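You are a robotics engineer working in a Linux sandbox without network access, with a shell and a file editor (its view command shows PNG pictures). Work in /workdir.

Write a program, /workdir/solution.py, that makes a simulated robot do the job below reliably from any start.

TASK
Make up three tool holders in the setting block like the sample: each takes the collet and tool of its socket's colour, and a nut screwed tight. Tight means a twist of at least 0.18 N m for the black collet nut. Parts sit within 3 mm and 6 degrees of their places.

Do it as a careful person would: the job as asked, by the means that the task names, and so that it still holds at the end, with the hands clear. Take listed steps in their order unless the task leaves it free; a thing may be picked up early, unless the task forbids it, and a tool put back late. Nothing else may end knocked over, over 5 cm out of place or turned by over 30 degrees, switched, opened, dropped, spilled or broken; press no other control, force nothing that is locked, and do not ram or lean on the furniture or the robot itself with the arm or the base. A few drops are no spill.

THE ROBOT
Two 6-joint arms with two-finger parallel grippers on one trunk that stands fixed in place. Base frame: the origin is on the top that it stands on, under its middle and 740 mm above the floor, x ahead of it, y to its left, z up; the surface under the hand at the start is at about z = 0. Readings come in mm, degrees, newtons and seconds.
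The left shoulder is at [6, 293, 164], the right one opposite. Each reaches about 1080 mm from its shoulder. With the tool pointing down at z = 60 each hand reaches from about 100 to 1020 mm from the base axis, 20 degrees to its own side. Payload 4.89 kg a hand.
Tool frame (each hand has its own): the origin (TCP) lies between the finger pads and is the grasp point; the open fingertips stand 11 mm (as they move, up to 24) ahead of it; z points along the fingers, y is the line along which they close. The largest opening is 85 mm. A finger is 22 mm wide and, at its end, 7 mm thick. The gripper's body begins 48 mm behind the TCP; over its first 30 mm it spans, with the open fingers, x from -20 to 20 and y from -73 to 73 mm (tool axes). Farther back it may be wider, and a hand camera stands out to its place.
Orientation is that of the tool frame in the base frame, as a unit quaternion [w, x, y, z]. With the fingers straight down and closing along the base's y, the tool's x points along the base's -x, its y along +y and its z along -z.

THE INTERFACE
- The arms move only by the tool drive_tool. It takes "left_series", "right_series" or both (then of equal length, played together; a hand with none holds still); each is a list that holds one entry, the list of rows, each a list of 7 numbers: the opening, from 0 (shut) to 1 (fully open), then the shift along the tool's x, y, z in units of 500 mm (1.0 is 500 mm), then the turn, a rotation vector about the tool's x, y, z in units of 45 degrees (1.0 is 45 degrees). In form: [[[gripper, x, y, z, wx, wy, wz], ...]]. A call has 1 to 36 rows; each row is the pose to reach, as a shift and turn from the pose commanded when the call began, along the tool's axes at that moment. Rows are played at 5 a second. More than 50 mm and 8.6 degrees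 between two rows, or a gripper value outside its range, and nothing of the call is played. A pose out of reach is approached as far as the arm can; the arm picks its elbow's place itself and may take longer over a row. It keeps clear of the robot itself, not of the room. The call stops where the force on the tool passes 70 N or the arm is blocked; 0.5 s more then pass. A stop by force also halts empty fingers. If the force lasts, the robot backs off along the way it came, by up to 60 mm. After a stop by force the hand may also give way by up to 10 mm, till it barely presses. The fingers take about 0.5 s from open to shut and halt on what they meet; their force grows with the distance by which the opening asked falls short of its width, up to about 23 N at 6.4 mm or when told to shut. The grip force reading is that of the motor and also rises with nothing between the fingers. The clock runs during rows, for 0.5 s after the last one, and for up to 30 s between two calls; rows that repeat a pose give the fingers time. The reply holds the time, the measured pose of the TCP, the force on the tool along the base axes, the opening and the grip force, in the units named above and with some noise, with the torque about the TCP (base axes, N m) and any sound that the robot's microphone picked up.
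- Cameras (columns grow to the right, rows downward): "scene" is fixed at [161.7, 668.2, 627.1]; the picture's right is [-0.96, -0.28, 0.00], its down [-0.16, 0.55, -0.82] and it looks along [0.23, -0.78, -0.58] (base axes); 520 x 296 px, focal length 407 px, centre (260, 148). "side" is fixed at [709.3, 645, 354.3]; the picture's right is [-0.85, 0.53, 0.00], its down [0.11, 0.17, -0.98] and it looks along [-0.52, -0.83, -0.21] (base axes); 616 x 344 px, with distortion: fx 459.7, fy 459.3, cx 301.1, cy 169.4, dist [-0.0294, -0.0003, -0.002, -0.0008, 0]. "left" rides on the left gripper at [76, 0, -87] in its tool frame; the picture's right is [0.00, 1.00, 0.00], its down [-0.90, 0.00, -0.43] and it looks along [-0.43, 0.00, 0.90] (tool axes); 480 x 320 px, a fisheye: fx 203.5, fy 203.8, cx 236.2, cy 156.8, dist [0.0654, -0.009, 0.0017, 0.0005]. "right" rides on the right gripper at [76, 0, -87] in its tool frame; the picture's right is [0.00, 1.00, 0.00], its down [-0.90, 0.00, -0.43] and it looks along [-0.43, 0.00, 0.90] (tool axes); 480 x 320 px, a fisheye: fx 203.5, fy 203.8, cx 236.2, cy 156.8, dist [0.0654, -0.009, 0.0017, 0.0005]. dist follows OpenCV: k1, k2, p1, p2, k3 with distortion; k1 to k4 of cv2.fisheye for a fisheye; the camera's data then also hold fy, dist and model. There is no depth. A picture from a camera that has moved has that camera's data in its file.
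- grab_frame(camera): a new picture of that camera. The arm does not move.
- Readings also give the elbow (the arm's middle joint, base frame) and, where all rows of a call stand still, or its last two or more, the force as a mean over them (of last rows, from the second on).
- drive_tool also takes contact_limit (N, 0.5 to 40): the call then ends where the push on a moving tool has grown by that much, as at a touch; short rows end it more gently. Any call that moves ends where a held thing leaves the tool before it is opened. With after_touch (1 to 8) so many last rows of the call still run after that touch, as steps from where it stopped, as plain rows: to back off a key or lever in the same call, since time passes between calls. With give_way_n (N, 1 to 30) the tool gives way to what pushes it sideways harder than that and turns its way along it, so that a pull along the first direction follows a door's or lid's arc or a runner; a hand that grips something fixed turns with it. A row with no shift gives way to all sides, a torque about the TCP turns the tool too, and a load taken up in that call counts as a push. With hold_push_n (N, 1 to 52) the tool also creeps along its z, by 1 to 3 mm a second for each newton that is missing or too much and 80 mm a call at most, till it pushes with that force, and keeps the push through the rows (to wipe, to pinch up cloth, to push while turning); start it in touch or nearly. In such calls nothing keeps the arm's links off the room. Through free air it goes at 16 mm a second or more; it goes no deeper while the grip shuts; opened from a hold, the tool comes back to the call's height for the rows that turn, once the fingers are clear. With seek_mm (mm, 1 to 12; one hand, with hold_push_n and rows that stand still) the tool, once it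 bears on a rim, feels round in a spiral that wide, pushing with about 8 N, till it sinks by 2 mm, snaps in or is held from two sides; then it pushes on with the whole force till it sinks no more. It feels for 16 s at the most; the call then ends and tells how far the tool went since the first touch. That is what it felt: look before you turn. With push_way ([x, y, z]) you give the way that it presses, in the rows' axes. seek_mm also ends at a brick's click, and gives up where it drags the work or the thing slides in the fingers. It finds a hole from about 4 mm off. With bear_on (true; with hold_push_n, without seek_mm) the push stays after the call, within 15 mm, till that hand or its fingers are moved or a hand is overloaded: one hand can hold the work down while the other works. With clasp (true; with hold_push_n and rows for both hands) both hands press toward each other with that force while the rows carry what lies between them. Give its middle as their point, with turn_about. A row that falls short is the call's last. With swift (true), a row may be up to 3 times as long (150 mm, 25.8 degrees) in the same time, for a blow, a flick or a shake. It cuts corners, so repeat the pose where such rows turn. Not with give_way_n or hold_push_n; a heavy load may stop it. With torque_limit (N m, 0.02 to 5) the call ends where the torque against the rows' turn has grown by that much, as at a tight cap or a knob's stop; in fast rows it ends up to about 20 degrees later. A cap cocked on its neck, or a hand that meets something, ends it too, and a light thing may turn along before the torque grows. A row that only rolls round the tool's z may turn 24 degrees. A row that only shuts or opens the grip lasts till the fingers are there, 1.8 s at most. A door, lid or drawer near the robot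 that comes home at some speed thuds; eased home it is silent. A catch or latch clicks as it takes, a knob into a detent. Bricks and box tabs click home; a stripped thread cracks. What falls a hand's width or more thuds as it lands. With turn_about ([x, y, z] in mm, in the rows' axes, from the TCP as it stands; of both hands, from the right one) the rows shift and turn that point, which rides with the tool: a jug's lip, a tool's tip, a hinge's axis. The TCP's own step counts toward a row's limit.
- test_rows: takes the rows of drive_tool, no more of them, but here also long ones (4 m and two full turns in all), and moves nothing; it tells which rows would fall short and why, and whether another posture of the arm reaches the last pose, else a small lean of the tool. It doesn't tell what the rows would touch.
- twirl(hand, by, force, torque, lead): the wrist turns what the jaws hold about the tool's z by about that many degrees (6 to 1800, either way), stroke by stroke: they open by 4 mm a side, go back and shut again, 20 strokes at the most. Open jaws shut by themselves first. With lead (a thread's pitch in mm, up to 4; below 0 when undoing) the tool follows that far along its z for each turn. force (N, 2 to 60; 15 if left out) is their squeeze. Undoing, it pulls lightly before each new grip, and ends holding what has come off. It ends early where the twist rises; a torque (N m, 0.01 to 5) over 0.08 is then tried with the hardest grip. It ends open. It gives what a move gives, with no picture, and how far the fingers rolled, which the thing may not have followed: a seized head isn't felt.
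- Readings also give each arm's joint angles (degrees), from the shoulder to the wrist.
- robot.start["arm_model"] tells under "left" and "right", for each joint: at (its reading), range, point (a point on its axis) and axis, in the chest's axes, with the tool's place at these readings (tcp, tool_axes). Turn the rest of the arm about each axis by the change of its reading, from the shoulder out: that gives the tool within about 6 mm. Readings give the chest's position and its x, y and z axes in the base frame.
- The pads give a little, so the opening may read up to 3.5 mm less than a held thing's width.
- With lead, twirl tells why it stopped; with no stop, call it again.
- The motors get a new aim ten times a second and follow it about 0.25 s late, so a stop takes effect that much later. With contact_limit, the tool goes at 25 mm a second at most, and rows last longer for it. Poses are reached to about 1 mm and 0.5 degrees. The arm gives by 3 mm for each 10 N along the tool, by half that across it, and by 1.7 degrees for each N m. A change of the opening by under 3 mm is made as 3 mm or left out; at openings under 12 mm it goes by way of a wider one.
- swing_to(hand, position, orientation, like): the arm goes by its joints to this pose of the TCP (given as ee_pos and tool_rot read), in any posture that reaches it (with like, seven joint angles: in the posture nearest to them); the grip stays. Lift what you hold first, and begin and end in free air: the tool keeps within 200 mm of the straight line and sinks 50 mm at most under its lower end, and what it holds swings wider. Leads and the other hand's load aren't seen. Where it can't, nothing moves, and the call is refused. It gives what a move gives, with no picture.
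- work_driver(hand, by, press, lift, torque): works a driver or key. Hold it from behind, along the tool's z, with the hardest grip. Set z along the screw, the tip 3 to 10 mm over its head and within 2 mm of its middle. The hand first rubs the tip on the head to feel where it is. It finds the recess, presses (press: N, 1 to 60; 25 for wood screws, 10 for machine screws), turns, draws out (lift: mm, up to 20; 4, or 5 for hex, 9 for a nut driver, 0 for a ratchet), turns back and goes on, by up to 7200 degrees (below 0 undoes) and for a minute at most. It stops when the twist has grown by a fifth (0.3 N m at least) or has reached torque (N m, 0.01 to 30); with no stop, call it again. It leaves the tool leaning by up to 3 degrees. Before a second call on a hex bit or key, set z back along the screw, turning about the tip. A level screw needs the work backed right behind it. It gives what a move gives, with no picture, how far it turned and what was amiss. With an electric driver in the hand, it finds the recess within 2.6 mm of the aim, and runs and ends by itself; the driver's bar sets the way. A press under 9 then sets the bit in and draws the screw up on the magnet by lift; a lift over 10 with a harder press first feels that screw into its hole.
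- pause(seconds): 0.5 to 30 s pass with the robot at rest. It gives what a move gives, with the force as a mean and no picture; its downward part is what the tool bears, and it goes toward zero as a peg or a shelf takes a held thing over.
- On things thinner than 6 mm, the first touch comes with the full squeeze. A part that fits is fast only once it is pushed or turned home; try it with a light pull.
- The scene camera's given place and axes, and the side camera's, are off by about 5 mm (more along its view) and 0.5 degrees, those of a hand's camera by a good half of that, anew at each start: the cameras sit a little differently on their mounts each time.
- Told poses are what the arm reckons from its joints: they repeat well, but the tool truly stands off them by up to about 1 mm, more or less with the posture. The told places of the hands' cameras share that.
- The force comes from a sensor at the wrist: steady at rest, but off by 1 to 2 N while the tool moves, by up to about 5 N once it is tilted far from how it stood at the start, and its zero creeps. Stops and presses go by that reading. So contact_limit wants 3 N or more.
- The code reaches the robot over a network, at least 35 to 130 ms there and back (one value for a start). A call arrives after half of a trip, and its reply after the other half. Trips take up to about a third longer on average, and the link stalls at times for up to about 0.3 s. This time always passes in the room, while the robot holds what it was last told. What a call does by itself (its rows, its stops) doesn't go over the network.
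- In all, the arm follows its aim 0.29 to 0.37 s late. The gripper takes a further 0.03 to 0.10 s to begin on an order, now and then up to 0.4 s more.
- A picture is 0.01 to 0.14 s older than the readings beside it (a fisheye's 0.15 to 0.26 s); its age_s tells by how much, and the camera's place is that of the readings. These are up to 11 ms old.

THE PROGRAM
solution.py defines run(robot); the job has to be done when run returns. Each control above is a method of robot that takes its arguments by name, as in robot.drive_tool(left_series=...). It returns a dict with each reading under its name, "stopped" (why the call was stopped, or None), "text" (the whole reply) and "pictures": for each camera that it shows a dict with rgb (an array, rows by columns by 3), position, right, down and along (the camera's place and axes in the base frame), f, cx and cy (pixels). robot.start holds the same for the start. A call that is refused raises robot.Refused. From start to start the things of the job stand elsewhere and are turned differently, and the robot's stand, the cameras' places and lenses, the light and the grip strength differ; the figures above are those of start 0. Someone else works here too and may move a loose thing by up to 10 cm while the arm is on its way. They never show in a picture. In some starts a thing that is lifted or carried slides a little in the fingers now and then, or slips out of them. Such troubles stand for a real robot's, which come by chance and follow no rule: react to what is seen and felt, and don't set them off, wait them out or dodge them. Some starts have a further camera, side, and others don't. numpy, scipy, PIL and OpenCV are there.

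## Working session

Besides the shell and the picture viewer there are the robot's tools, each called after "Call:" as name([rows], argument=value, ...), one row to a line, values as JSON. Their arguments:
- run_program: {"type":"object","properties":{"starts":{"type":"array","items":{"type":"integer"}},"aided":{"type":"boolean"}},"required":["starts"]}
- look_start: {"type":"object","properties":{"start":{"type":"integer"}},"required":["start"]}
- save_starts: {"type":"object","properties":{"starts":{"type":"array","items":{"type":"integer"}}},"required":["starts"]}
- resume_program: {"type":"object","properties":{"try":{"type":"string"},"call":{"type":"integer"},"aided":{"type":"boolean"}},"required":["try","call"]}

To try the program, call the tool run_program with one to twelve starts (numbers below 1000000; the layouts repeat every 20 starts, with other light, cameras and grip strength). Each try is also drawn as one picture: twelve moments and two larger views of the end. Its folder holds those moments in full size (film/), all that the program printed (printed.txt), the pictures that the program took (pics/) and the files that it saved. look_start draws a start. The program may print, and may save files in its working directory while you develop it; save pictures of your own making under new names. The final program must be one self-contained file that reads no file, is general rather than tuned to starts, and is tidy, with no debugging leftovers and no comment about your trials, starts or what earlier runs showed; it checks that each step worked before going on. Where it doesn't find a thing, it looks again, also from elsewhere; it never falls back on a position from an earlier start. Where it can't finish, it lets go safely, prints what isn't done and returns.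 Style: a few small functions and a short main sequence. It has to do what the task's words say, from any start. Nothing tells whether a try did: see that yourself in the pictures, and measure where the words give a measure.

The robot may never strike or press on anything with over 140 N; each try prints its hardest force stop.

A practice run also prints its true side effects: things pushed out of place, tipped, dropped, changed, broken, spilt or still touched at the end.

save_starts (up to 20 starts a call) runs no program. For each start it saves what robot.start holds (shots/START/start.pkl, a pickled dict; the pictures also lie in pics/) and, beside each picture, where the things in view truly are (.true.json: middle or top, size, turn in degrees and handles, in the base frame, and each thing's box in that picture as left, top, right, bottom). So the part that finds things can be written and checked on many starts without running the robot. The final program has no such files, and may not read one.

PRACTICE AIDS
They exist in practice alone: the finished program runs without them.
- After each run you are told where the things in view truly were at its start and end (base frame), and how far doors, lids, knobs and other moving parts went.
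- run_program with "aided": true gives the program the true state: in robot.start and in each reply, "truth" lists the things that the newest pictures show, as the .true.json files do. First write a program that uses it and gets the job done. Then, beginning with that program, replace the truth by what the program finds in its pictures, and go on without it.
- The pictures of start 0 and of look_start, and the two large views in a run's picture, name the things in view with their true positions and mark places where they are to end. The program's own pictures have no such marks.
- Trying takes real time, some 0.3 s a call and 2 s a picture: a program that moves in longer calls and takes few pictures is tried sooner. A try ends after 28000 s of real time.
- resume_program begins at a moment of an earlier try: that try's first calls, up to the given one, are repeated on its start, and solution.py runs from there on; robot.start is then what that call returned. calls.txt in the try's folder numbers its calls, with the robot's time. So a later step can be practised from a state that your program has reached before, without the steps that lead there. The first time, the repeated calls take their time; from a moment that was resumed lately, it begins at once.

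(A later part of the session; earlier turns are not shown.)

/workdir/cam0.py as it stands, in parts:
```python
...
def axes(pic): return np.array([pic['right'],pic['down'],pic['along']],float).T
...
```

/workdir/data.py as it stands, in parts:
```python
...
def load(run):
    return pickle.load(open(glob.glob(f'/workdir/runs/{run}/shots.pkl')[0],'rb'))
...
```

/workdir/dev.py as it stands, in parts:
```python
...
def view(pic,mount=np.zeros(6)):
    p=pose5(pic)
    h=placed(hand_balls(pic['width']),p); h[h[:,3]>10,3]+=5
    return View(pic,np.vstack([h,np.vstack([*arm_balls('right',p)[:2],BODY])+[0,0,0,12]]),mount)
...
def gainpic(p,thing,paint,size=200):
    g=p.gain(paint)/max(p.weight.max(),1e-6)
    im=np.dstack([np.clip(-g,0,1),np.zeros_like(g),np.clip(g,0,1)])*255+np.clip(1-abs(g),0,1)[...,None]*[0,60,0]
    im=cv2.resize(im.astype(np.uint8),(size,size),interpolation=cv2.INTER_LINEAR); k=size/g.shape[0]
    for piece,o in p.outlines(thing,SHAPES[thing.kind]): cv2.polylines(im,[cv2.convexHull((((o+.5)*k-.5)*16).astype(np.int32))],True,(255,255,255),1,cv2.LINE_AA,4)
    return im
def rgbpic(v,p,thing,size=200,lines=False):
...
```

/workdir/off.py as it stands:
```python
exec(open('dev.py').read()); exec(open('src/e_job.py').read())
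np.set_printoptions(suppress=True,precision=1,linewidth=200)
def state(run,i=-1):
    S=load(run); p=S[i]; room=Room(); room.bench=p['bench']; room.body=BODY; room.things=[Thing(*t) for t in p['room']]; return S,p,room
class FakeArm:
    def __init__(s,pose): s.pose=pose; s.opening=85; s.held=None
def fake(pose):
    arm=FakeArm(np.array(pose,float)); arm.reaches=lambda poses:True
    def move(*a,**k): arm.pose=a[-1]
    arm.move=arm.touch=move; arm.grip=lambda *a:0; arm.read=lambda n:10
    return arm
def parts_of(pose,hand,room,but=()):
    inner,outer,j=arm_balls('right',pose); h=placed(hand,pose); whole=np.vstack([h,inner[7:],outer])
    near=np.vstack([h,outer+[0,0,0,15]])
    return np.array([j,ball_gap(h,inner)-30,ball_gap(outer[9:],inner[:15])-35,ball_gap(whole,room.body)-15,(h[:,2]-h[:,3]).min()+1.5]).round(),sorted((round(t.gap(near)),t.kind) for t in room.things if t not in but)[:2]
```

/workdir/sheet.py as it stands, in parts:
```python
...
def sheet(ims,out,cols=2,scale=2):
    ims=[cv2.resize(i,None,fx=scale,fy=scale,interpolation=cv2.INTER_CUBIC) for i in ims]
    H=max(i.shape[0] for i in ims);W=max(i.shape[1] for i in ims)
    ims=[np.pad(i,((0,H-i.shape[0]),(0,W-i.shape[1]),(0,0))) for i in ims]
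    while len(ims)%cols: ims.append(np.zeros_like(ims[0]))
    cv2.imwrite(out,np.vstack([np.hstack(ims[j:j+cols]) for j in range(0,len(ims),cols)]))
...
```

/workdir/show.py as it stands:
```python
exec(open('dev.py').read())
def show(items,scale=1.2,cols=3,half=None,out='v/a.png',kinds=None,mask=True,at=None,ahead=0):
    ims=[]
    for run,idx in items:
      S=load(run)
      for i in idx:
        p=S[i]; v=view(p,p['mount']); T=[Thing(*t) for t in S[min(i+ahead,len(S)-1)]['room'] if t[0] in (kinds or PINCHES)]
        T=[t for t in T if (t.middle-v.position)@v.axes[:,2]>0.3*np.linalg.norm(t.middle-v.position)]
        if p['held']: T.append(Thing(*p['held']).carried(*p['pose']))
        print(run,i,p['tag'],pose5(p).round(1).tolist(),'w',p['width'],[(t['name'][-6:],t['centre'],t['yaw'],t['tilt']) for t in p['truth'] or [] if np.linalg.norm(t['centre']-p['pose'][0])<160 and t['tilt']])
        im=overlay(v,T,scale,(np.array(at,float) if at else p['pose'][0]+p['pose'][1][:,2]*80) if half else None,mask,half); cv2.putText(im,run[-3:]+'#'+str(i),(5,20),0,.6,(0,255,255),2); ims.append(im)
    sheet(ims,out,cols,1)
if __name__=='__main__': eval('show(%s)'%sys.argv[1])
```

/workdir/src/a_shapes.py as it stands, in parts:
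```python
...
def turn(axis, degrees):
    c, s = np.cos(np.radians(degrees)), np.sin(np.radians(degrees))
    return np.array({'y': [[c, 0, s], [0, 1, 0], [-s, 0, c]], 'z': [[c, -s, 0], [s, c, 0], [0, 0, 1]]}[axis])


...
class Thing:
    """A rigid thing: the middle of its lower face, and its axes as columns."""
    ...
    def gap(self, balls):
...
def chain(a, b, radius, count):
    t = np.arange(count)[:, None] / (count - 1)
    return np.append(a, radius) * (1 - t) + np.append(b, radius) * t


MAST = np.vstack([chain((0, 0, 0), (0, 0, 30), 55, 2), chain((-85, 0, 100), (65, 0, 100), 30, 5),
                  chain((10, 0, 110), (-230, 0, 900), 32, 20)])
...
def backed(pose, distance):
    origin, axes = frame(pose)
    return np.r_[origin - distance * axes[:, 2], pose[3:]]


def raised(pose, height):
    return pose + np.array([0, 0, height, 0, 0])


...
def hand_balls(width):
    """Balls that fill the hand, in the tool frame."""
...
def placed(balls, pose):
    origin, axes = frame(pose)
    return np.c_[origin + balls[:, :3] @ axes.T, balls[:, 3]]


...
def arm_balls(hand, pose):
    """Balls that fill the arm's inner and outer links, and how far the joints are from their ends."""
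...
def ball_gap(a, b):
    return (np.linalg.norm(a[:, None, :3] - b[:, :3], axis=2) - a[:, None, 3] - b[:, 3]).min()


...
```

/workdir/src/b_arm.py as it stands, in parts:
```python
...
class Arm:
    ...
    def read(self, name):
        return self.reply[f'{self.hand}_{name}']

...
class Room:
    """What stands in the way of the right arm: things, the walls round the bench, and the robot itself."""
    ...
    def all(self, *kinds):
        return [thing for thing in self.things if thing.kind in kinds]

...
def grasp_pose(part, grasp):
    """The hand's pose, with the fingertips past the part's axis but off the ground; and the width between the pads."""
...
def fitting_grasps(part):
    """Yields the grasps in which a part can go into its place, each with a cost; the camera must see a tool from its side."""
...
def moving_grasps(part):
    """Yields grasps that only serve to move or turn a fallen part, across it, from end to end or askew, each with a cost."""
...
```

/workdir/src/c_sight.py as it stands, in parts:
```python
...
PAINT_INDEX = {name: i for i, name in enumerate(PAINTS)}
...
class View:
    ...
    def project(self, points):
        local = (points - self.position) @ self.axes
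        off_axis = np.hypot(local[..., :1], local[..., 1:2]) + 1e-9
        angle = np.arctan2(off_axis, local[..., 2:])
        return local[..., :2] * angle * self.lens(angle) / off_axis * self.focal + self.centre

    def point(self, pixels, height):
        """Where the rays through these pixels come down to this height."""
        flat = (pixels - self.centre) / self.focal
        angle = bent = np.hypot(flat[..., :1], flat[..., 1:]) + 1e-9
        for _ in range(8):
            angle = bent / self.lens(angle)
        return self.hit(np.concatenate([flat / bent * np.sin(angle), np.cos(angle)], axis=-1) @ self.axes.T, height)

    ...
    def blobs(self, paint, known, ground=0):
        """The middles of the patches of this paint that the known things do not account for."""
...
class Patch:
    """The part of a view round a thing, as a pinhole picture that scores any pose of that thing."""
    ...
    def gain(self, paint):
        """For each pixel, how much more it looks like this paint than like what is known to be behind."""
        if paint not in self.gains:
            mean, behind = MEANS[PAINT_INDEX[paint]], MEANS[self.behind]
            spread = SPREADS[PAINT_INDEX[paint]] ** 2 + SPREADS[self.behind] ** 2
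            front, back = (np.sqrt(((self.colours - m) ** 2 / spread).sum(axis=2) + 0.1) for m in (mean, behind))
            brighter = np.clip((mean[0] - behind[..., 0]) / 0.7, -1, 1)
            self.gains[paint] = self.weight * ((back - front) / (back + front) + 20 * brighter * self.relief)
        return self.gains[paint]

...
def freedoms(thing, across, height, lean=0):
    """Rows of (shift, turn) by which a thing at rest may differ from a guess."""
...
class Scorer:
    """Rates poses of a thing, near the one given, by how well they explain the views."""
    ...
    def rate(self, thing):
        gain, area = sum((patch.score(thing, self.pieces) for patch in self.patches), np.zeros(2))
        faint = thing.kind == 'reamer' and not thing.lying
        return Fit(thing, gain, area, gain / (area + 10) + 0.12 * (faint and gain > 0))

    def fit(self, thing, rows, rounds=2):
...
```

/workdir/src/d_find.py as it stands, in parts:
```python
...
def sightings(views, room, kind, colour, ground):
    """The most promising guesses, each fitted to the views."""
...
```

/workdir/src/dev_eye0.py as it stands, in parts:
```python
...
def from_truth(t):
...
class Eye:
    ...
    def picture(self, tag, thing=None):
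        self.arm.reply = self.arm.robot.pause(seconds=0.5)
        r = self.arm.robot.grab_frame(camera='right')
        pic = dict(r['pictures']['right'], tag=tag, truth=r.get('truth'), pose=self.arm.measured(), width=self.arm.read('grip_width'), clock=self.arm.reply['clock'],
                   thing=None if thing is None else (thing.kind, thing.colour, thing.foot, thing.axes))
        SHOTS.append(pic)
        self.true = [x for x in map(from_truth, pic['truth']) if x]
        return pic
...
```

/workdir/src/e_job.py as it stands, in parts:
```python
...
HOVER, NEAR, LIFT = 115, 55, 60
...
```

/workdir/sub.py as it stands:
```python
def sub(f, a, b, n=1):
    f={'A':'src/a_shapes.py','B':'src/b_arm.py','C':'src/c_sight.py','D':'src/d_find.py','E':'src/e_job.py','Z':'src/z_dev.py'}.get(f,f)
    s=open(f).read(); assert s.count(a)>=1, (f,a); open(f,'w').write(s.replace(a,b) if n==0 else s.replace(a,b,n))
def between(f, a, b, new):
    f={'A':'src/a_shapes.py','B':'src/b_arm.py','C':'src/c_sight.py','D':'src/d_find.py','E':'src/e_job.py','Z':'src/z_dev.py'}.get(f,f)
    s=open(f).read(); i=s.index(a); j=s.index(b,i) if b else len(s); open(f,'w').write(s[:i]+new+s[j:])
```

```bash
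cd /workdir && sed -n 150,185p runs/028_start381/log.txt | cut -c1-200; echo; grep -n "reamer" runs/028_start391/log.txt | cut -c1-200 | head -50
```

```text
   refit #122 reamer/blue [259.7 -276.3 4.0] lean 0 hd 0 m 0.38  [err [0.7 -0.3 -0.5] true tilt 0 yaw -106.0] real 0
   refit #123 reamer/blue [259.7 -276.1 4.0] lean 0 hd 0 m 0.82  [err [0.7 -0.1 -0.5] true tilt 0 yaw -106.0] real 0
DROP reamer [271.0 -241.1 222.1 -53.1 -15.9]
Trying again: dropped on purpose
STOCK #126 3 views, real 3 gone [] missing [('reamer', 'blue')]
STOCK #133 10 views, real 4 gone [] missing [('reamer', 'blue')]
   STOP the arm was blocked (forearm on somethin at [395.9 -467.0 269.4 -23.0 6.4] aim [300.0 -560.0 260.0 -30.0 15.0] F [-0.4 0.3 0.9] w 85.1 t 973.6 call 774
Trying again: the arm was blocked (forearm on something outside)
STOCK #136 3 views, real 0 gone [] missing []
     new reamer/blue [240.9 -220.8 0.0] lean 0 hd 0 0.21
Trying again: the reamer is not where it was
STOCK #142 3 views, real 2 gone [] missing [('reamer', 'blue')]
STOCK #149 10 views, real 5 gone [] missing [('reamer', 'blue')]
   STOP the arm was blocked (forearm on somethin at [397.8 -454.3 268.0 -22.4 6.5] aim [300.0 -560.0 260.0 -30.0 15.0] F [-0.1 -0.6 0.9] w 85.1 t 1059.3 call 860
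Trying again: the arm was blocked (forearm on something outside)
STOCK #152 3 views, real 1 gone [] missing []
     new reamer/blue [248.4 -149.7 23.2] lean 90 hd -107 0.29
   refit #155 drill/red [272.4 -228.1 4.0] lean 0 hd 0 m 0.5  [err [0.4 -0.1 -0.5] true tilt 0 yaw -106.0] real 0
PICK drill/red [272.4 -228.1 4.0] lean 0 hd 0 [272.4 -228.1 66.4 345.0 0.0] fits open 29.97 t 1096.0 real 4
   refit #156 drill/red [272.6 -227.9 4.0] lean 0 hd 0 m 0.5  [err [0.6 0.1 -0.5] true tilt 0 yaw -106.0] real 0
   refit #157 drill/red [272.5 -228.1 4.0] lean 0 hd 0 m 0.44  [err [0.5 -0.1 -0.5] true tilt 0 yaw -106.0] real 0
   STOP the force on the tool changed by as much at [399.6 -249.8 38.3 -119.9 -56.1] aim [400.0 -250.0 35.8 -120.0 -56.0] F [0.4 -1.7 0.4] w 12.2 t 1114.8 call 911
   SET DOWN at [399.6 -249.8 98.3 -119.9 -56.1]
STOCK #160 3 views, real 1 gone [] missing []
     new drill/red [359.7 -294.1 5.1] lean 90 hd 63 0.45
Trying again: the reamer is not where it was
STOCK #166 3 views, real 2 gone [] missing [('reamer', 'blue')]
STOCK #173 10 views, real 5 gone [] missing [('reamer', 'blue')]
   STOP the arm was blocked (forearm on somethin at [395.5 -455.5 270.4 -22.8 6.5] aim [300.0 -560.0 260.0 -30.0 15.0] F [-0.3 -0.1 1.4] w 85.1 t 1206.2 call 1004
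Trying again: the arm was blocked (forearm on something outside)
STOCK #176 3 views, real 1 gone [] missing []
     new reamer/blue [247.4 -149.3 23.7] lean 90 hd -105 0.29
Trying again: the reamer is not where it was
STOCK #182 3 views, real 2 gone [] missing [('reamer', 'blue')]
STOCK #189 10 views, real 4 gone [] missing [('reamer', 'blue')]
   STOP the arm was blocked (forearm on somethin at [396.8 -467.0 270.3 -22.9 6.4] aim [300.0 -560.0 260.0 -30.0 15.0] F [0.3 0.3 0.9] w 85.1 t 1291.3 call 1090

14:     new reamer/blue [349.0 -517.3 4.0] lean 0 hd 0 0.68
92:PICK reamer/blue [349.0 -517.3 4.0] lean 0 hd 0 [349.0 -517.3 66.4 255.0 0.0] fits open 27.98 t 564.6 real 3
93:   refit #68 reamer/blue [349.8 -517.4 4.0] lean 0 hd 0 m 0.34  [err [1.8 -0.4 -0.5] true tilt 0 yaw -78.0] real 0
94:   refit #69 reamer/blue [349.3 -517.3 4.0] lean 0 hd 0 m 0.71  [err [1.3 -0.3 -0.5] true tilt 0 yaw -78.0] real 0
95:DROP reamer [349.3 -517.3 126.4 -105.0 -3.8]
97:STOCK #72 3 views, real 2 gone [] missing [('reamer', 'blue')]
98:STOCK #79 10 views, real 6 gone [] missing [('reamer', 'blue')]
99:STOCK #86 17 views, real 7 gone [] missing [('reamer', 'blue')]
100:Trying again: the reamer is not where it was
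101:   inspect #92 False reamer/blue [301.3 -180.0 46.5] lean 0 hd -90 m -0.36  [err [-48.7 298.0 60.0] true tilt 90 yaw -2.0]
102:STOCK #92 3 views, real 2 gone [] missing [('reamer', 'blue')]
103:STOCK #99 10 views, real 6 gone [] missing [('reamer', 'blue')]
104:STOCK #106 17 views, real 8 gone [] missing [('reamer', 'blue')]
105:Trying again: no reamer is to be seen
106:   inspect #109 False reamer/blue [301.3 -180.0 59.5] lean 0 hd -90 m -0.3  [err [-48.7 298.0 73.0] true tilt 90 yaw -2.0]
107:STOCK #109 3 views, real 3 gone [] missing [('reamer', 'blue')]
108:STOCK #116 10 views, real 7 gone [] missing [('reamer', 'blue')]
109:STOCK #123 17 views, real 6 gone [] missing [('reamer', 'blue')]
110:Trying again: no reamer is to be seen
111:   inspect #126 False reamer/blue [301.3 -180.0 59.8] lean 0 hd -90 m -0.3  [err [-48.7 298.0 73.3] true tilt 90 yaw -2.0]
112:STOCK #126 3 views, real 4 gone [] missing [('reamer', 'blue')]
113:STOCK #133 10 views, real 8 gone [] missing [('reamer', 'blue')]
114:STOCK #140 17 views, real 9 gone [] missing [('reamer', 'blue')]
115:Trying again: no reamer is to be seen
116:   inspect #143 False reamer/blue [301.3 -180.0 58.5] lean 0 hd -90 m -0.33  [err [-48.7 298.0 72.0] true tilt 90 yaw -2.0]
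117:STOCK #143 3 views, real 3 gone [] missing [('reamer', 'blue')]
118:STOCK #150 10 views, real 7 gone [] missing [('reamer', 'blue')]
119:STOCK #157 17 views, real 8 gone [] missing [('reamer', 'blue')]
120:Trying again: no reamer is to be seen
121:   inspect #160 False reamer/blue [301.3 -180.0 59.5] lean 0 hd -90 m -0.33  [err [-48.7 298.0 73.0] true tilt 90 yaw -2.0]
122:STOCK #160 3 views, real 3 gone [] missing [('reamer', 'blue')]
123:STOCK #167 10 views, real 6 gone [] missing [('reamer', 'blue')]
124:STOCK #174 17 views, real 7 gone [] missing [('reamer', 'blue')]
125:Trying again: no reamer is to be seen
126:   inspect #177 False reamer/blue [301.3 -180.0 58.5] lean 0 hd -90 m -0.33  [err [-48.7 298.0 72.0] true tilt 90 yaw -2.0]
127:STOCK #177 3 views, real 3 gone [] missing [('reamer', 'blue')]
128:STOCK #184 10 views, real 6 gone [] missing [('reamer', 'blue')]
129:STOCK #191 17 views, real 8 gone [] missing [('reamer', 'blue')]
130:Trying again: no reamer is to be seen
131:   inspect #194 False reamer/blue [301.3 -180.0 58.9] lean 0 hd -90 m -0.3  [err [-48.7 298.0 72.4] true tilt 90 yaw -2.0]
132:STOCK #194 3 views, real 3 gone [] missing [('reamer', 'blue')]
133:STOCK #201 10 views, real 8 gone [] missing [('reamer', 'blue')]
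134:STOCK #208 17 views, real 9 gone [] missing [('reamer', 'blue')]
135:Trying again: no reamer is to be seen
136:   inspect #211 False reamer/blue [301.3 -180.0 57.9] lean 0 hd -90 m -0.31  [err [-48.7 298.0 71.4] true tilt 90 yaw -2.0]
137:STOCK #211 3 views, real 3 gone [] missing [('reamer', 'blue')]
138:STOCK #218 10 views, real 9 gone [] missing [('reamer', 'blue')]
139:STOCK #225 17 views, real 9 gone [] missing [('reamer', 'blue')]
140:Trying again: no reamer is to be seen
141:   inspect #228 False reamer/blue [301.3 -180.0 59.2] lean 0 hd -90 m -0.33  [err [-48.7 298.0 72.7] true tilt 90 yaw -2.0]
```

```bash
cd /workdir && cat > q41.py <<'E'
exec(open('off.py').read())
ims=[]
for run,idx in (('028_start381',[124,125,126,135]),('028_start391',[70,71,72,74])):
    S=load(run)
    for i in idx:
        p=S[i]; v=view(p,p['mount']); room=Room(); room.bench=p['bench']; room.things=[Thing(*t) for t in p['room']]
        tr=[t for t in p['truth'] if 'reamer' in t['name']]
        if not tr: print('none',i); continue
        T=from_truth(tr[0]); print(run,i,tr[0]['centre'],tr[0]['yaw'],tr[0]['tilt'],T.foot,T.axes[:,2], 'rate',Scorer([v],room,T).rate(T)[1:], 'blobs',v.blobs('blue',room.things,20)[:3].tolist(), v.project(T.mark))
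        P=Patch(v,room,T,25); ims+= [rgbpic(v,P,T,300),gainpic(P,T,'steel',300)]
sheet(ims,'v/a.png',4,1)
E
python q41.py
```

```text
028_start381 124 [242.0, -202.0, 27.0] -147.0 90 [ 276.4 -179.7   27. ] [-0.8 -0.5  0. ] rate (np.float64(-143.1750030517578), np.float64(370.93798828125), np.float64(-0.3758485828566155)) blobs [[351.27272727272725, 147.5]] [349.7 144.6]
028_start381 125 [242.0, -202.0, 27.0] -147.0 90 [ 276.4 -179.7   27. ] [-0.8 -0.5  0. ] rate (np.float64(-145.8984375), np.float64(504.015625), np.float64(-0.28384047177554184)) blobs [[273.85185185185185, 160.46296296296296]] [271.4 158.9]
028_start381 126 [242.0, -202.0, 27.0] -147.0 90 [ 276.4 -179.7   27. ] [-0.8 -0.5  0. ] rate (np.float64(-201.65872192382812), np.float64(598.6201171875), np.float64(-0.33133758847097444)) blobs [[16.049180327868854, 165.65983606557376], [209.34782608695653, 139.3913043478261], [19.88235294117647, 196.76470588235293]] [207.3 141.9]
028_start381 135 [242.0, -202.0, 27.0] -147.0 90 [ 276.4 -179.7   27. ] [-0.8 -0.5  0. ] rate (np.float64(0.0), np.float64(0.0), np.float64(0.0)) blobs [] [374.7 -34.9]
028_start391 70 [350.0, -478.0, 27.0] -2.0 90 [ 309.  -476.6   27. ] [ 1. -0.  0.] rate (np.float64(-229.2774200439453), np.float64(465.6813049316406), np.float64(-0.4819979630624634)) blobs [[459.1208791208791, 121.85714285714286], [246.21428571428572, 195.17857142857142]] [243.9 192.6]
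028_start391 71 [350.0, -478.0, 27.0] -2.0 90 [ 309.  -476.6   27. ] [ 1. -0.  0.] rate (np.float64(-111.11302185058594), np.float64(357.85272216796875), np.float64(-0.3020584466406356)) blobs [] [263.1 150.5]
028_start391 72 [350.0, -478.0, 27.0] -2.0 90 [ 309.  -476.6   27. ] [ 1. -0.  0.] rate (np.float64(-107.87542724609375), np.float64(427.86669921875), np.float64(-0.24636590870821443)) blobs [[206.42592592592592, 151.87037037037038], [18.6, 206.44], [24.0, 105.0]] [208.9 152. ]
028_start391 74 [350.0, -478.0, 27.0] -2.0 90 [ 309.  -476.6   27. ] [ 1. -0.  0.] rate (np.float64(-53.42059326171875), np.float64(171.33335876464844), np.float64(-0.29459881858281267)) blobs [[455.38961038961037, 203.35064935064935], [193.5, 24.0], [99.66666666666667, 210.25]] [192.3  24.6]
```

View /workdir/v/a.png

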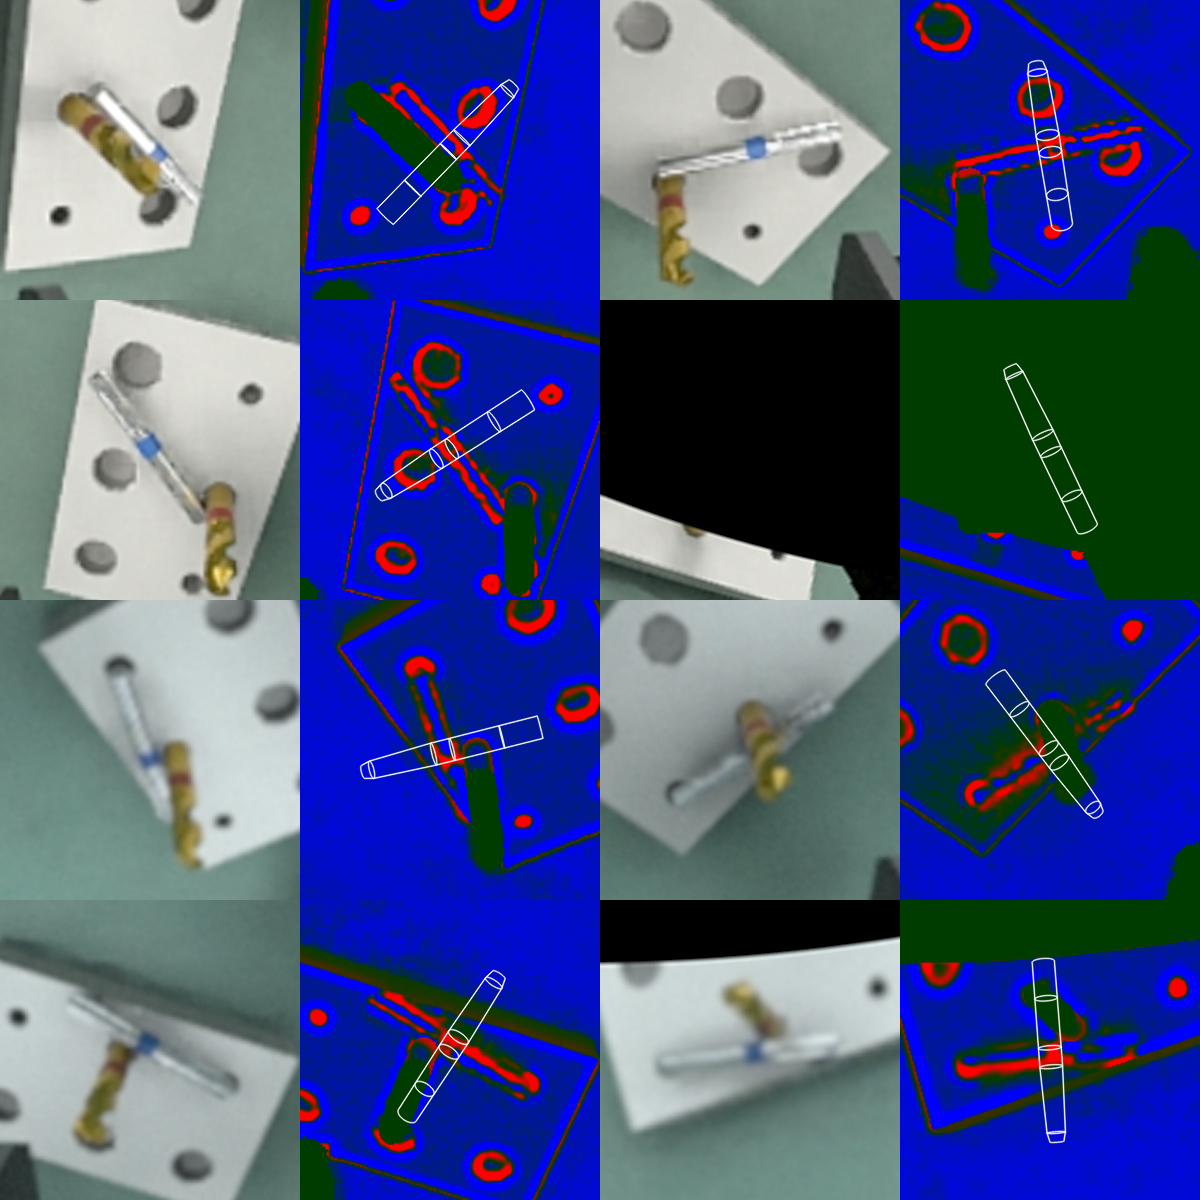

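```bash
cd /workdir && cat > q42.py <<'E'
exec(open('off.py').read())
import sys
if len(sys.argv)>1: exec(sys.argv[1])
for run,idx,c,hd in (('028_start381',[124,125,126],(242,-202,27),123),('028_start391',[70,71,72],(350,-478,27),88)):
    S=load(run); p=S[idx[-1]]; room=Room(); room.bench=p['bench']; room.things=[Thing(*t) for t in p['room']]
    V=[view(S[i],S[i]['mount']) for i in idx]
    print(run,[ (t.kind,t.foot) for t in room.things if t.kind in('stand','drill')])
    out=[]
    for h in range(hd,hd+360,15):
        A=turn('z',h)@turn('y',90); T=Thing('reamer',np.array(c,float)-41*A[:,2],A,'blue')
        sc=Scorer(V,room,T); f=sc.fit(T,freedoms(T,3,0)[:2],1); out.append((h,round(f.gain),round(f.match,2)))
    print(out)
    for g in (0,20):
      for f in sightings(V,room,'reamer','blue',g): print('  ',g,f.thing.middle,round(f.thing.lean),round(f.thing.bearing),round(f.gain),round(f.area),round(f.match,2))
E
python q42.py
```

```text
028_start381 [('stand', array([ 248.4, -221. ,   -0.8])), ('drill', array([ 272.2, -227.8,    2.6]))]
[(123, -85, np.float64(-0.06)), (138, -326, np.float64(-0.25)), (153, -552, np.float64(-0.4)), (168, -647, np.float64(-0.44)), (183, -721, np.float64(-0.49)), (198, -575, np.float64(-0.39)), (213, -468, np.float64(-0.32)), (228, -400, np.float64(-0.28)), (243, -463, np.float64(-0.32)), (258, -309, np.float64(-0.21)), (273, -252, np.float64(-0.17)), (288, -174, np.float64(-0.12)), (303, -247, np.float64(-0.17)), (318, -382, np.float64(-0.28)), (333, -592, np.float64(-0.42)), (348, -674, np.float64(-0.46)), (363, -708, np.float64(-0.48)), (378, -581, np.float64(-0.39)), (393, -442, np.float64(-0.3)), (408, -376, np.float64(-0.26)), (423, -504, np.float64(-0.35)), (438, -370, np.float64(-0.24)), (453, -342, np.float64(-0.23)), (468, -192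, np.float64(-0.13))]
   0 [ 227.8 -181.8    5. ] 90 -105 0 0 0.0
   0 [ 272.4 -227.7   43.7] 0 0 0 0 0.0
   0 [ 245.9 -191.6    5. ] 90 0 0 0 0.0
   0 [ 236.  -208.6    5. ] 90 0 0 0 0.0
   20 [ 272.4 -227.7   43.7] 0 0 0 0 0.0
028_start391 [('stand', array([ 314.5, -473.1,   -0.4])), ('drill', array([ 339.4, -468.8,    1.9]))]
[(88, -18, np.float64(-0.01)), (103, -36, np.float64(-0.03)), (118, -293, np.float64(-0.21)), (133, -387, np.float64(-0.29)), (148, -424, np.float64(-0.33)), (163, -404, np.float64(-0.34)), (178, -406, np.float64(-0.35)), (193, -504, np.float64(-0.37)), (208, -520, np.float64(-0.37)), (223, -465, np.float64(-0.32)), (238, -352, np.float64(-0.24)), (253, -224, np.float64(-0.16)), (268, -62, np.float64(-0.04)), (283, -89, np.float64(-0.07)), (298, -228, np.float64(-0.21)), (313, -332, np.float64(-0.3)), (328, -322, np.float64(-0.31)), (343, -307, np.float64(-0.33)), (358, -364, np.float64(-0.32)), (373, -463, np.float64(-0.34)), (388, -461, np.float64(-0.33)), (403, -429, np.float64(-0.3)), (418, -339, np.float64(-0.24)), (433, -183, np.float64(-0.13))]
   0 [ 354.4 -453.9    5. ] 90 -75 0 0 0.0
   0 [ 338.7 -475.3    5. ] 90 -45 0 0 0.0
   0 [ 339.  -468.1   44.1] 0 0 0 0 0.0
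   20 [ 339.  -468.1   44.1] 0 0 0 0 0.0
   20 [ 353.1 -479.    24.4] 90 87 48 1431 0.03
```

```bash
cd /workdir && python - <<'E'
exec(open('sub.py').read())
sub('C','''        """For each pixel, how much more it looks like this paint than like what is known to be behind."""''',
'''        """For each pixel, how much more it looks like this paint than like what is known to be behind; steel mirrors a white ground."""''')
sub('C','''            self.gains[paint] = self.weight * ((back - front) / (back + front) + 20 * brighter * self.relief)''',
'''            mirrored = 0.35 * (paint == 'steel') * (self.behind == PAINT_INDEX['white'])
            self.gains[paint] = self.weight * ((back - front) / (back + front) + 20 * brighter * self.relief + mirrored)''')
E
python q42.py; cat q29.py | head -40; grep -n "collet\|Trying" runs/028_start396/log.txt | tail -12 | cut -c1-170;  grep -n "nut\|Trying" runs/028_start389/log.txt | tail -8 | cut -c1-170
```

```text
028_start381 [('stand', array([ 248.4, -221. ,   -0.8])), ('drill', array([ 272.2, -227.8,    2.6]))]
[(123, 358, np.float64(0.24)), (138, 31, np.float64(0.02)), (153, -144, np.float64(-0.1)), (168, -216, np.float64(-0.15)), (183, -260, np.float64(-0.18)), (198, -122, np.float64(-0.08)), (213, -15, np.float64(-0.01)), (228, 48, np.float64(0.03)), (243, -8, np.float64(-0.01)), (258, 155, np.float64(0.1)), (273, 213, np.float64(0.14)), (288, 285, np.float64(0.19)), (303, 202, np.float64(0.14)), (318, -3, np.float64(-0.0)), (333, -223, np.float64(-0.16)), (348, -288, np.float64(-0.2)), (363, -122, np.float64(-0.08)), (378, -124, np.float64(-0.08)), (393, 20, np.float64(0.01)), (408, 81, np.float64(0.06)), (423, -42, np.float64(-0.03)), (438, 108, np.float64(0.07)), (453, 126, np.float64(0.08)), (468, 273, np.float64(0.18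))]
   0 [ 227.8 -181.8    5. ] 90 -105 0 0 0.0
   0 [ 272.4 -227.7   43.7] 0 0 0 0 0.0
   0 [ 245.9 -191.6    5. ] 90 0 0 0 0.0
   0 [ 236.  -208.6    5. ] 90 0 0 0 0.0
   20 [ 241.2 -196.6   24.7] 90 -78 334 1436 0.23
   20 [ 272.4 -227.7   43.7] 0 0 0 0 0.0
028_start391 [('stand', array([ 314.5, -473.1,   -0.4])), ('drill', array([ 339.4, -468.8,    1.9]))]
[(88, 435, np.float64(0.3)), (103, 378, np.float64(0.28)), (118, 108, np.float64(0.08)), (133, -60, np.float64(-0.04)), (148, -107, np.float64(-0.08)), (163, -116, np.float64(-0.1)), (178, -146, np.float64(-0.13)), (193, -246, np.float64(-0.18)), (208, -259, np.float64(-0.18)), (223, -194, np.float64(-0.14)), (238, -40, np.float64(-0.03)), (253, 118, np.float64(0.08)), (268, 319, np.float64(0.22)), (283, 314, np.float64(0.24)), (298, 107, np.float64(0.1)), (313, -18, np.float64(-0.02)), (328, -89, np.float64(-0.08)), (343, -111, np.float64(-0.12)), (358, -149, np.float64(-0.13)), (373, -180, np.float64(-0.13)), (388, -150, np.float64(-0.11)), (403, -98, np.float64(-0.07)), (418, 33, np.float64(0.02)), (433, 211, np.float64(0.14))]
   0 [ 354.4 -453.9    5. ] 90 -75 0 0 0.0
   0 [ 338.7 -475.3    5. ] 90 -45 0 0 0.0
   0 [ 339.  -468.1   44.1] 0 0 0 0 0.0
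   20 [ 352.5 -478.3   23.2] 90 87 523 1411 0.37
   20 [ 339.  -468.1   44.1] 0 0 0 0 0.0
# startup survey on stored runs: every part and fixture against the truth
exec(open('off.py').read())
runs=sorted(glob.glob('runs/019_*')+glob.glob('runs/020_*')+glob.glob('runs/022_*'))[int(sys.argv[1])::2]
for run in runs:
    run=run[5:]; S=load(run); n=[i for i,p in enumerate(S) if p['room'] and any(t[0] in PINCHES for t in p['room'])][0]
    _,p,room=state(run,n); mount=p['mount']; room.things=room.fixtures(); V=[view(q,mount) for q in S[:n]]; t0=time.time()
    take_stock(V,room); T=true_things(S[:n]); out=[]
    for t in room.all(*PINCHES):
        c=[x for x in T if x.kind==t.kind and (x.colour==t.colour or not t.colour)]
        e=min([np.linalg.norm(x.middle-t.middle) for x in c] or [-1]); m=Scorer(nearest_views(V,t.mark),room,t).rate(t).match
        if e>4 or e<0 or t.lean>8 or m<0.33: out.append('%s lean %.0f err %.0f m %.2f'%(t.kind,t.lean,e,m))
    print(run,n,'%.0f s'%(time.time()-t0),room.missing(PARTS),out,flush=True)
100:   refit #123 collet/blue [94.7 -6.0 8.1] lean 83 hd 75 m 0.42  [err [0.9 0.9 0.1] true tilt 83 yaw -163.0] real 0
101:Trying again: there is no clear grasp of the collet
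103:     new collet/blue [95.5 -6.7 8.0] lean 83 hd 78 0.43
104:   refit #129 collet/blue [94.6 -6.1 8.1] lean 83 hd 75 m 0.42  [err [0.8 0.7 0.1] true tilt 83 yaw -163.0] real 0
105:Trying again: there is no clear grasp of the collet
107:     new collet/blue [95.7 -6.9 7.8] lean 83 hd 77 0.4
108:   refit #135 collet/blue [94.6 -6.0 8.1] lean 83 hd 75 m 0.41  [err [0.8 0.9 0.1] true tilt 83 yaw -163.0] real 0
109:Trying again: there is no clear grasp of the collet
111:     new collet/blue [95.2 -6.8 7.7] lean 83 hd 77 0.41
112:   refit #141 collet/blue [95.0 -6.2 8.1] lean 83 hd 75 m 0.44  [err [1.1 0.6 0.1] true tilt 83 yaw -163.0] real 0
113:Trying again: there is no clear grasp of the collet
114:Not done, as the collet could not be fitted. Still to fit or tighten: yellow tap, nut, blue collet, blue reamer, nut, red collet, red drill, nut
141:Trying again: there is no clear grasp of the nut
143:     new nut [59.4 55.9 14.2] lean 90 hd -175 0.59
144:   refit #147 nut [44.6 54.5 0.0] lean 0 hd 0 m 0.53  [err [0.6 -0.5 -0.5] true tilt 0 yaw 15.0] real 0
145:Trying again: there is no clear grasp of the nut
147:     new nut [42.5 69.3 13.5] lean 90 hd -88 0.57
148:   refit #153 nut [44.4 54.9 0.0] lean 0 hd 0 m 0.53  [err [0.4 -0.1 -0.5] true tilt 0 yaw 15.0] real 1
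149:Trying again: there is no clear grasp of the nut
150:Not done, as the nut could not be fitted. Still to fit or tighten: nut
```

```bash
cd /workdir && cat > q43.py <<'E'
exec(open('off.py').read())
import sys
if len(sys.argv)>1: exec(sys.argv[1])
def why(pose,hand,room,but):
    inner,outer,j=arm_balls('right',pose); h=placed(hand,pose); whole=np.vstack([h,inner[7:],outer]); near=np.vstack([h,outer+[0,0,0,22]])
    return dict(j=j,self=ball_gap(h,inner)-30,wr=ball_gap(outer[9:],inner[:15])-35,hfl=ball_gap(h,MAST[:2]),hbr=ball_gap(h,MAST[2:7]),hma=ball_gap(h,MAST[7:]),arm=ball_gap(whole[len(h):],room.body),th=min(t.gap(near) for t in room.things if t not in but))
for run,i,kind in (('028_start396',141,'collet'),('028_start389',153,'nut')):
    S,p,room=state(run,i); part=min(room.all(kind),key=lambda t:np.linalg.norm(t.foot)); print(run,part.foot,part.lean,part.bearing,[ (t.kind,t.foot[:2]) for t in room.things if np.linalg.norm(t.foot-part.foot)<150])
    out=[]
    for cost,g in itertools.chain(fitting_grasps(part),moving_grasps(part)):
        pose,w=grasp_pose(part,g)
        if w+8>85: continue
        ws=[why(q,hand_balls(w+8),room,[part]) for q in (pose,backed(pose,30),backed(pose,HOVER),raised(pose,LIFT))]
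        m={k:round(min(x[k] for x in ws)) for k in ws[0]}; out.append((min(m.values()),g,m))
    for o in sorted(out,key=lambda o:-o[0])[:6]: print('  ',o[0],np.array(o[1],float),o[2])
E
python q43.py; python show.py "[('028_start396',[139,140,141]),('028_start389',[151,152,153])],scale=1.0,cols=3" > /dev/null
```

```text
028_start396 [95.2 -6.8  7.7] 83.0 76.95155128419772 [('socket', array([201.1, -80.2])), ('socket', array([201. ,  -8.2])), ('tab', array([200.9,  36.8])), ('holder', array([201.1, -80.2])), ('holder', array([201. ,  -8.2])), ('collet', array([95.2, -6.8]))]
   8 [ 16.5   7.  120.  -30.    0.    0. ] {'j': 14, 'self': 264, 'wr': 184, 'hfl': 32, 'hbr': 11, 'hma': 52, 'arm': 124, 'th': 8}
   5 [ 16.5  20.  120.  -30.    0.    0. ] {'j': 15, 'self': 260, 'wr': 182, 'hfl': 25, 'hbr': 5, 'hma': 46, 'arm': 119, 'th': 7}
   4 [28.   3.5  0.  38.  -5.   1. ] {'j': 153, 'self': 279, 'wr': 234, 'hfl': 28, 'hbr': 4, 'hma': 44, 'arm': 96, 'th': 26}
   4 [28.   3.5  0.  31.  -5.   1. ] {'j': 152, 'self': 280, 'wr': 226, 'hfl': 28, 'hbr': 4, 'hma': 41, 'arm': 75, 'th': 26}
   4 [ 16.5   7.  135.  -30.    0.    0. ] {'j': 4, 'self': 283, 'wr': 199, 'hfl': 25, 'hbr': 5, 'hma': 46, 'arm': 114, 'th': 7}
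   3 [28.   3.5  0.  45.  -5.   1. ] {'j': 141, 'self': 275, 'wr': 240, 'hfl': 28, 'hbr': 3, 'hma': 47, 'arm': 73, 'th': 26}
028_start389 [42.5 69.3 13.5] 90.0 -87.69474090745923 [('nut', array([42.5, 69.3]))]
   9 [ 11.5   7.  150.   45.    0.    0. ] {'j': 134, 'self': 275, 'wr': 240, 'hfl': 9, 'hbr': 11, 'hma': 37, 'arm': 69, 'th': 83}
   9 [ 11.5   7.  150.   60.    0.    0. ] {'j': 71, 'self': 228, 'wr': 242, 'hfl': 9, 'hbr': 11, 'hma': 37, 'arm': 33, 'th': 83}
   8 [ 11.5   7.  135.   45.    0.    0. ] {'j': 140, 'self': 283, 'wr': 238, 'hfl': 9, 'hbr': 8, 'hma': 31, 'arm': 97, 'th': 60}
   8 [ 11.5   7.  135.   60.    0.    0. ] {'j': 104, 'self': 246, 'wr': 242, 'hfl': 10, 'hbr': 8, 'hma': 31, 'arm': 74, 'th': 45}
   7 [ 11.5   7.  135.   30.    0.    0. ] {'j': 138, 'self': 291, 'wr': 224, 'hfl': 9, 'hbr': 7, 'hma': 7, 'arm': 68, 'th': 88}
   7 [ 11.5   7.  150.   30.    0.    0. ] {'j': 149, 'self': 291, 'wr': 230, 'hfl': 8, 'hbr': 11, 'hma': 7, 'arm': 58, 'th': 98}
```

View /workdir/v/a.png

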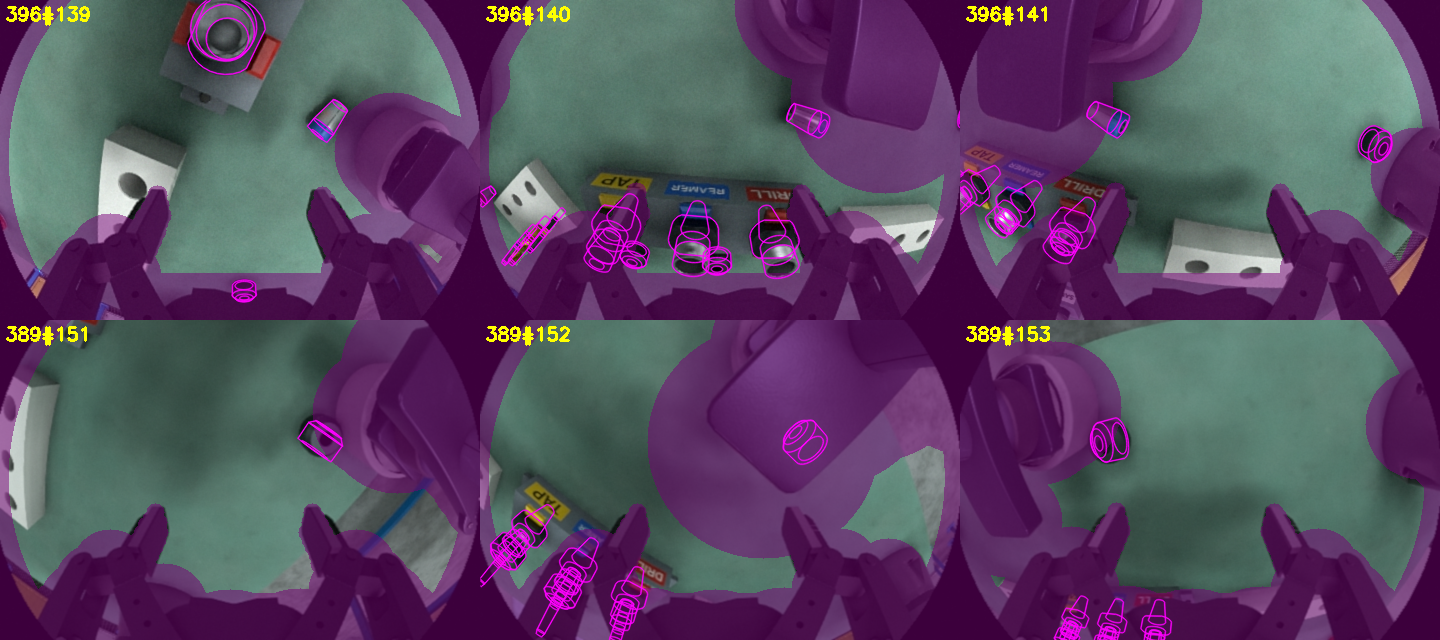

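```bash
cd /workdir && cat > q44.py <<'E'
exec(open('off.py').read())
ims=[]
plate=lambda x0,x1,hy,z0,z1:np.array([[x,y,z] for x in (x0,x1) for y in(-hy,hy) for z in(z0,z1)],float)
import sys
P=eval(sys.argv[1]) if len(sys.argv)>1 else None
for run,idx in (('028_start396',[139,140,141]),('028_start389',[151,152,153])):
    S=load(run)
    for i in idx:
        p=S[i]; v=view(p,p['mount']); im=(255*(v.picture['rgb'][...,::-1]/255.)**0.5).astype(np.uint8).copy(); print(run,i,v.position)
        if P is not None:
            for b in P:
                for q in v.project(b): cv2.circle(im,tuple(q.round().astype(int)),2,(0,255,255),-1)
        ims.append(im)
sheet(ims,'v/a.png',3,1)
def ray(run,i,px):
    p=load(run)[i]; v=view(p,p['mount']); d=v.point(np.array(px,float),0)-v.position; return v.position,d/np.linalg.norm(d)
def tri(rs):
    A=sum(np.eye(3)-np.outer(d,d) for o,d in rs); b=sum((np.eye(3)-np.outer(d,d))@o for o,d in rs); return np.linalg.solve(A,b)
print(tri([ray('028_start396',140,(350,110)),ray('028_start396',141,(43,128))]),tri([ray('028_start396',140,(442,128)),ray('028_start396',141,(132,118))]))
E
python q44.py "[plate(-85,75,30,100,110),np.array([[55*np.cos(a),55*np.sin(a),0] for a in np.arange(0,6.3,.3)])]"
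```

```text
028_start396 139 [189.5   4.3 172.2]
028_start396 140 [ 64.9 -72.5 173.1]
028_start396 141 [ 39.9  72.2 173.2]
028_start389 151 [129.8  60.3 181.8]
028_start389 152 [ 61.1 -29.6 179.7]
028_start389 153 [ 10.5 141.7 181.4]
[ 80.9 -21.1  93.9] [71.3 36.3 97.6]
```

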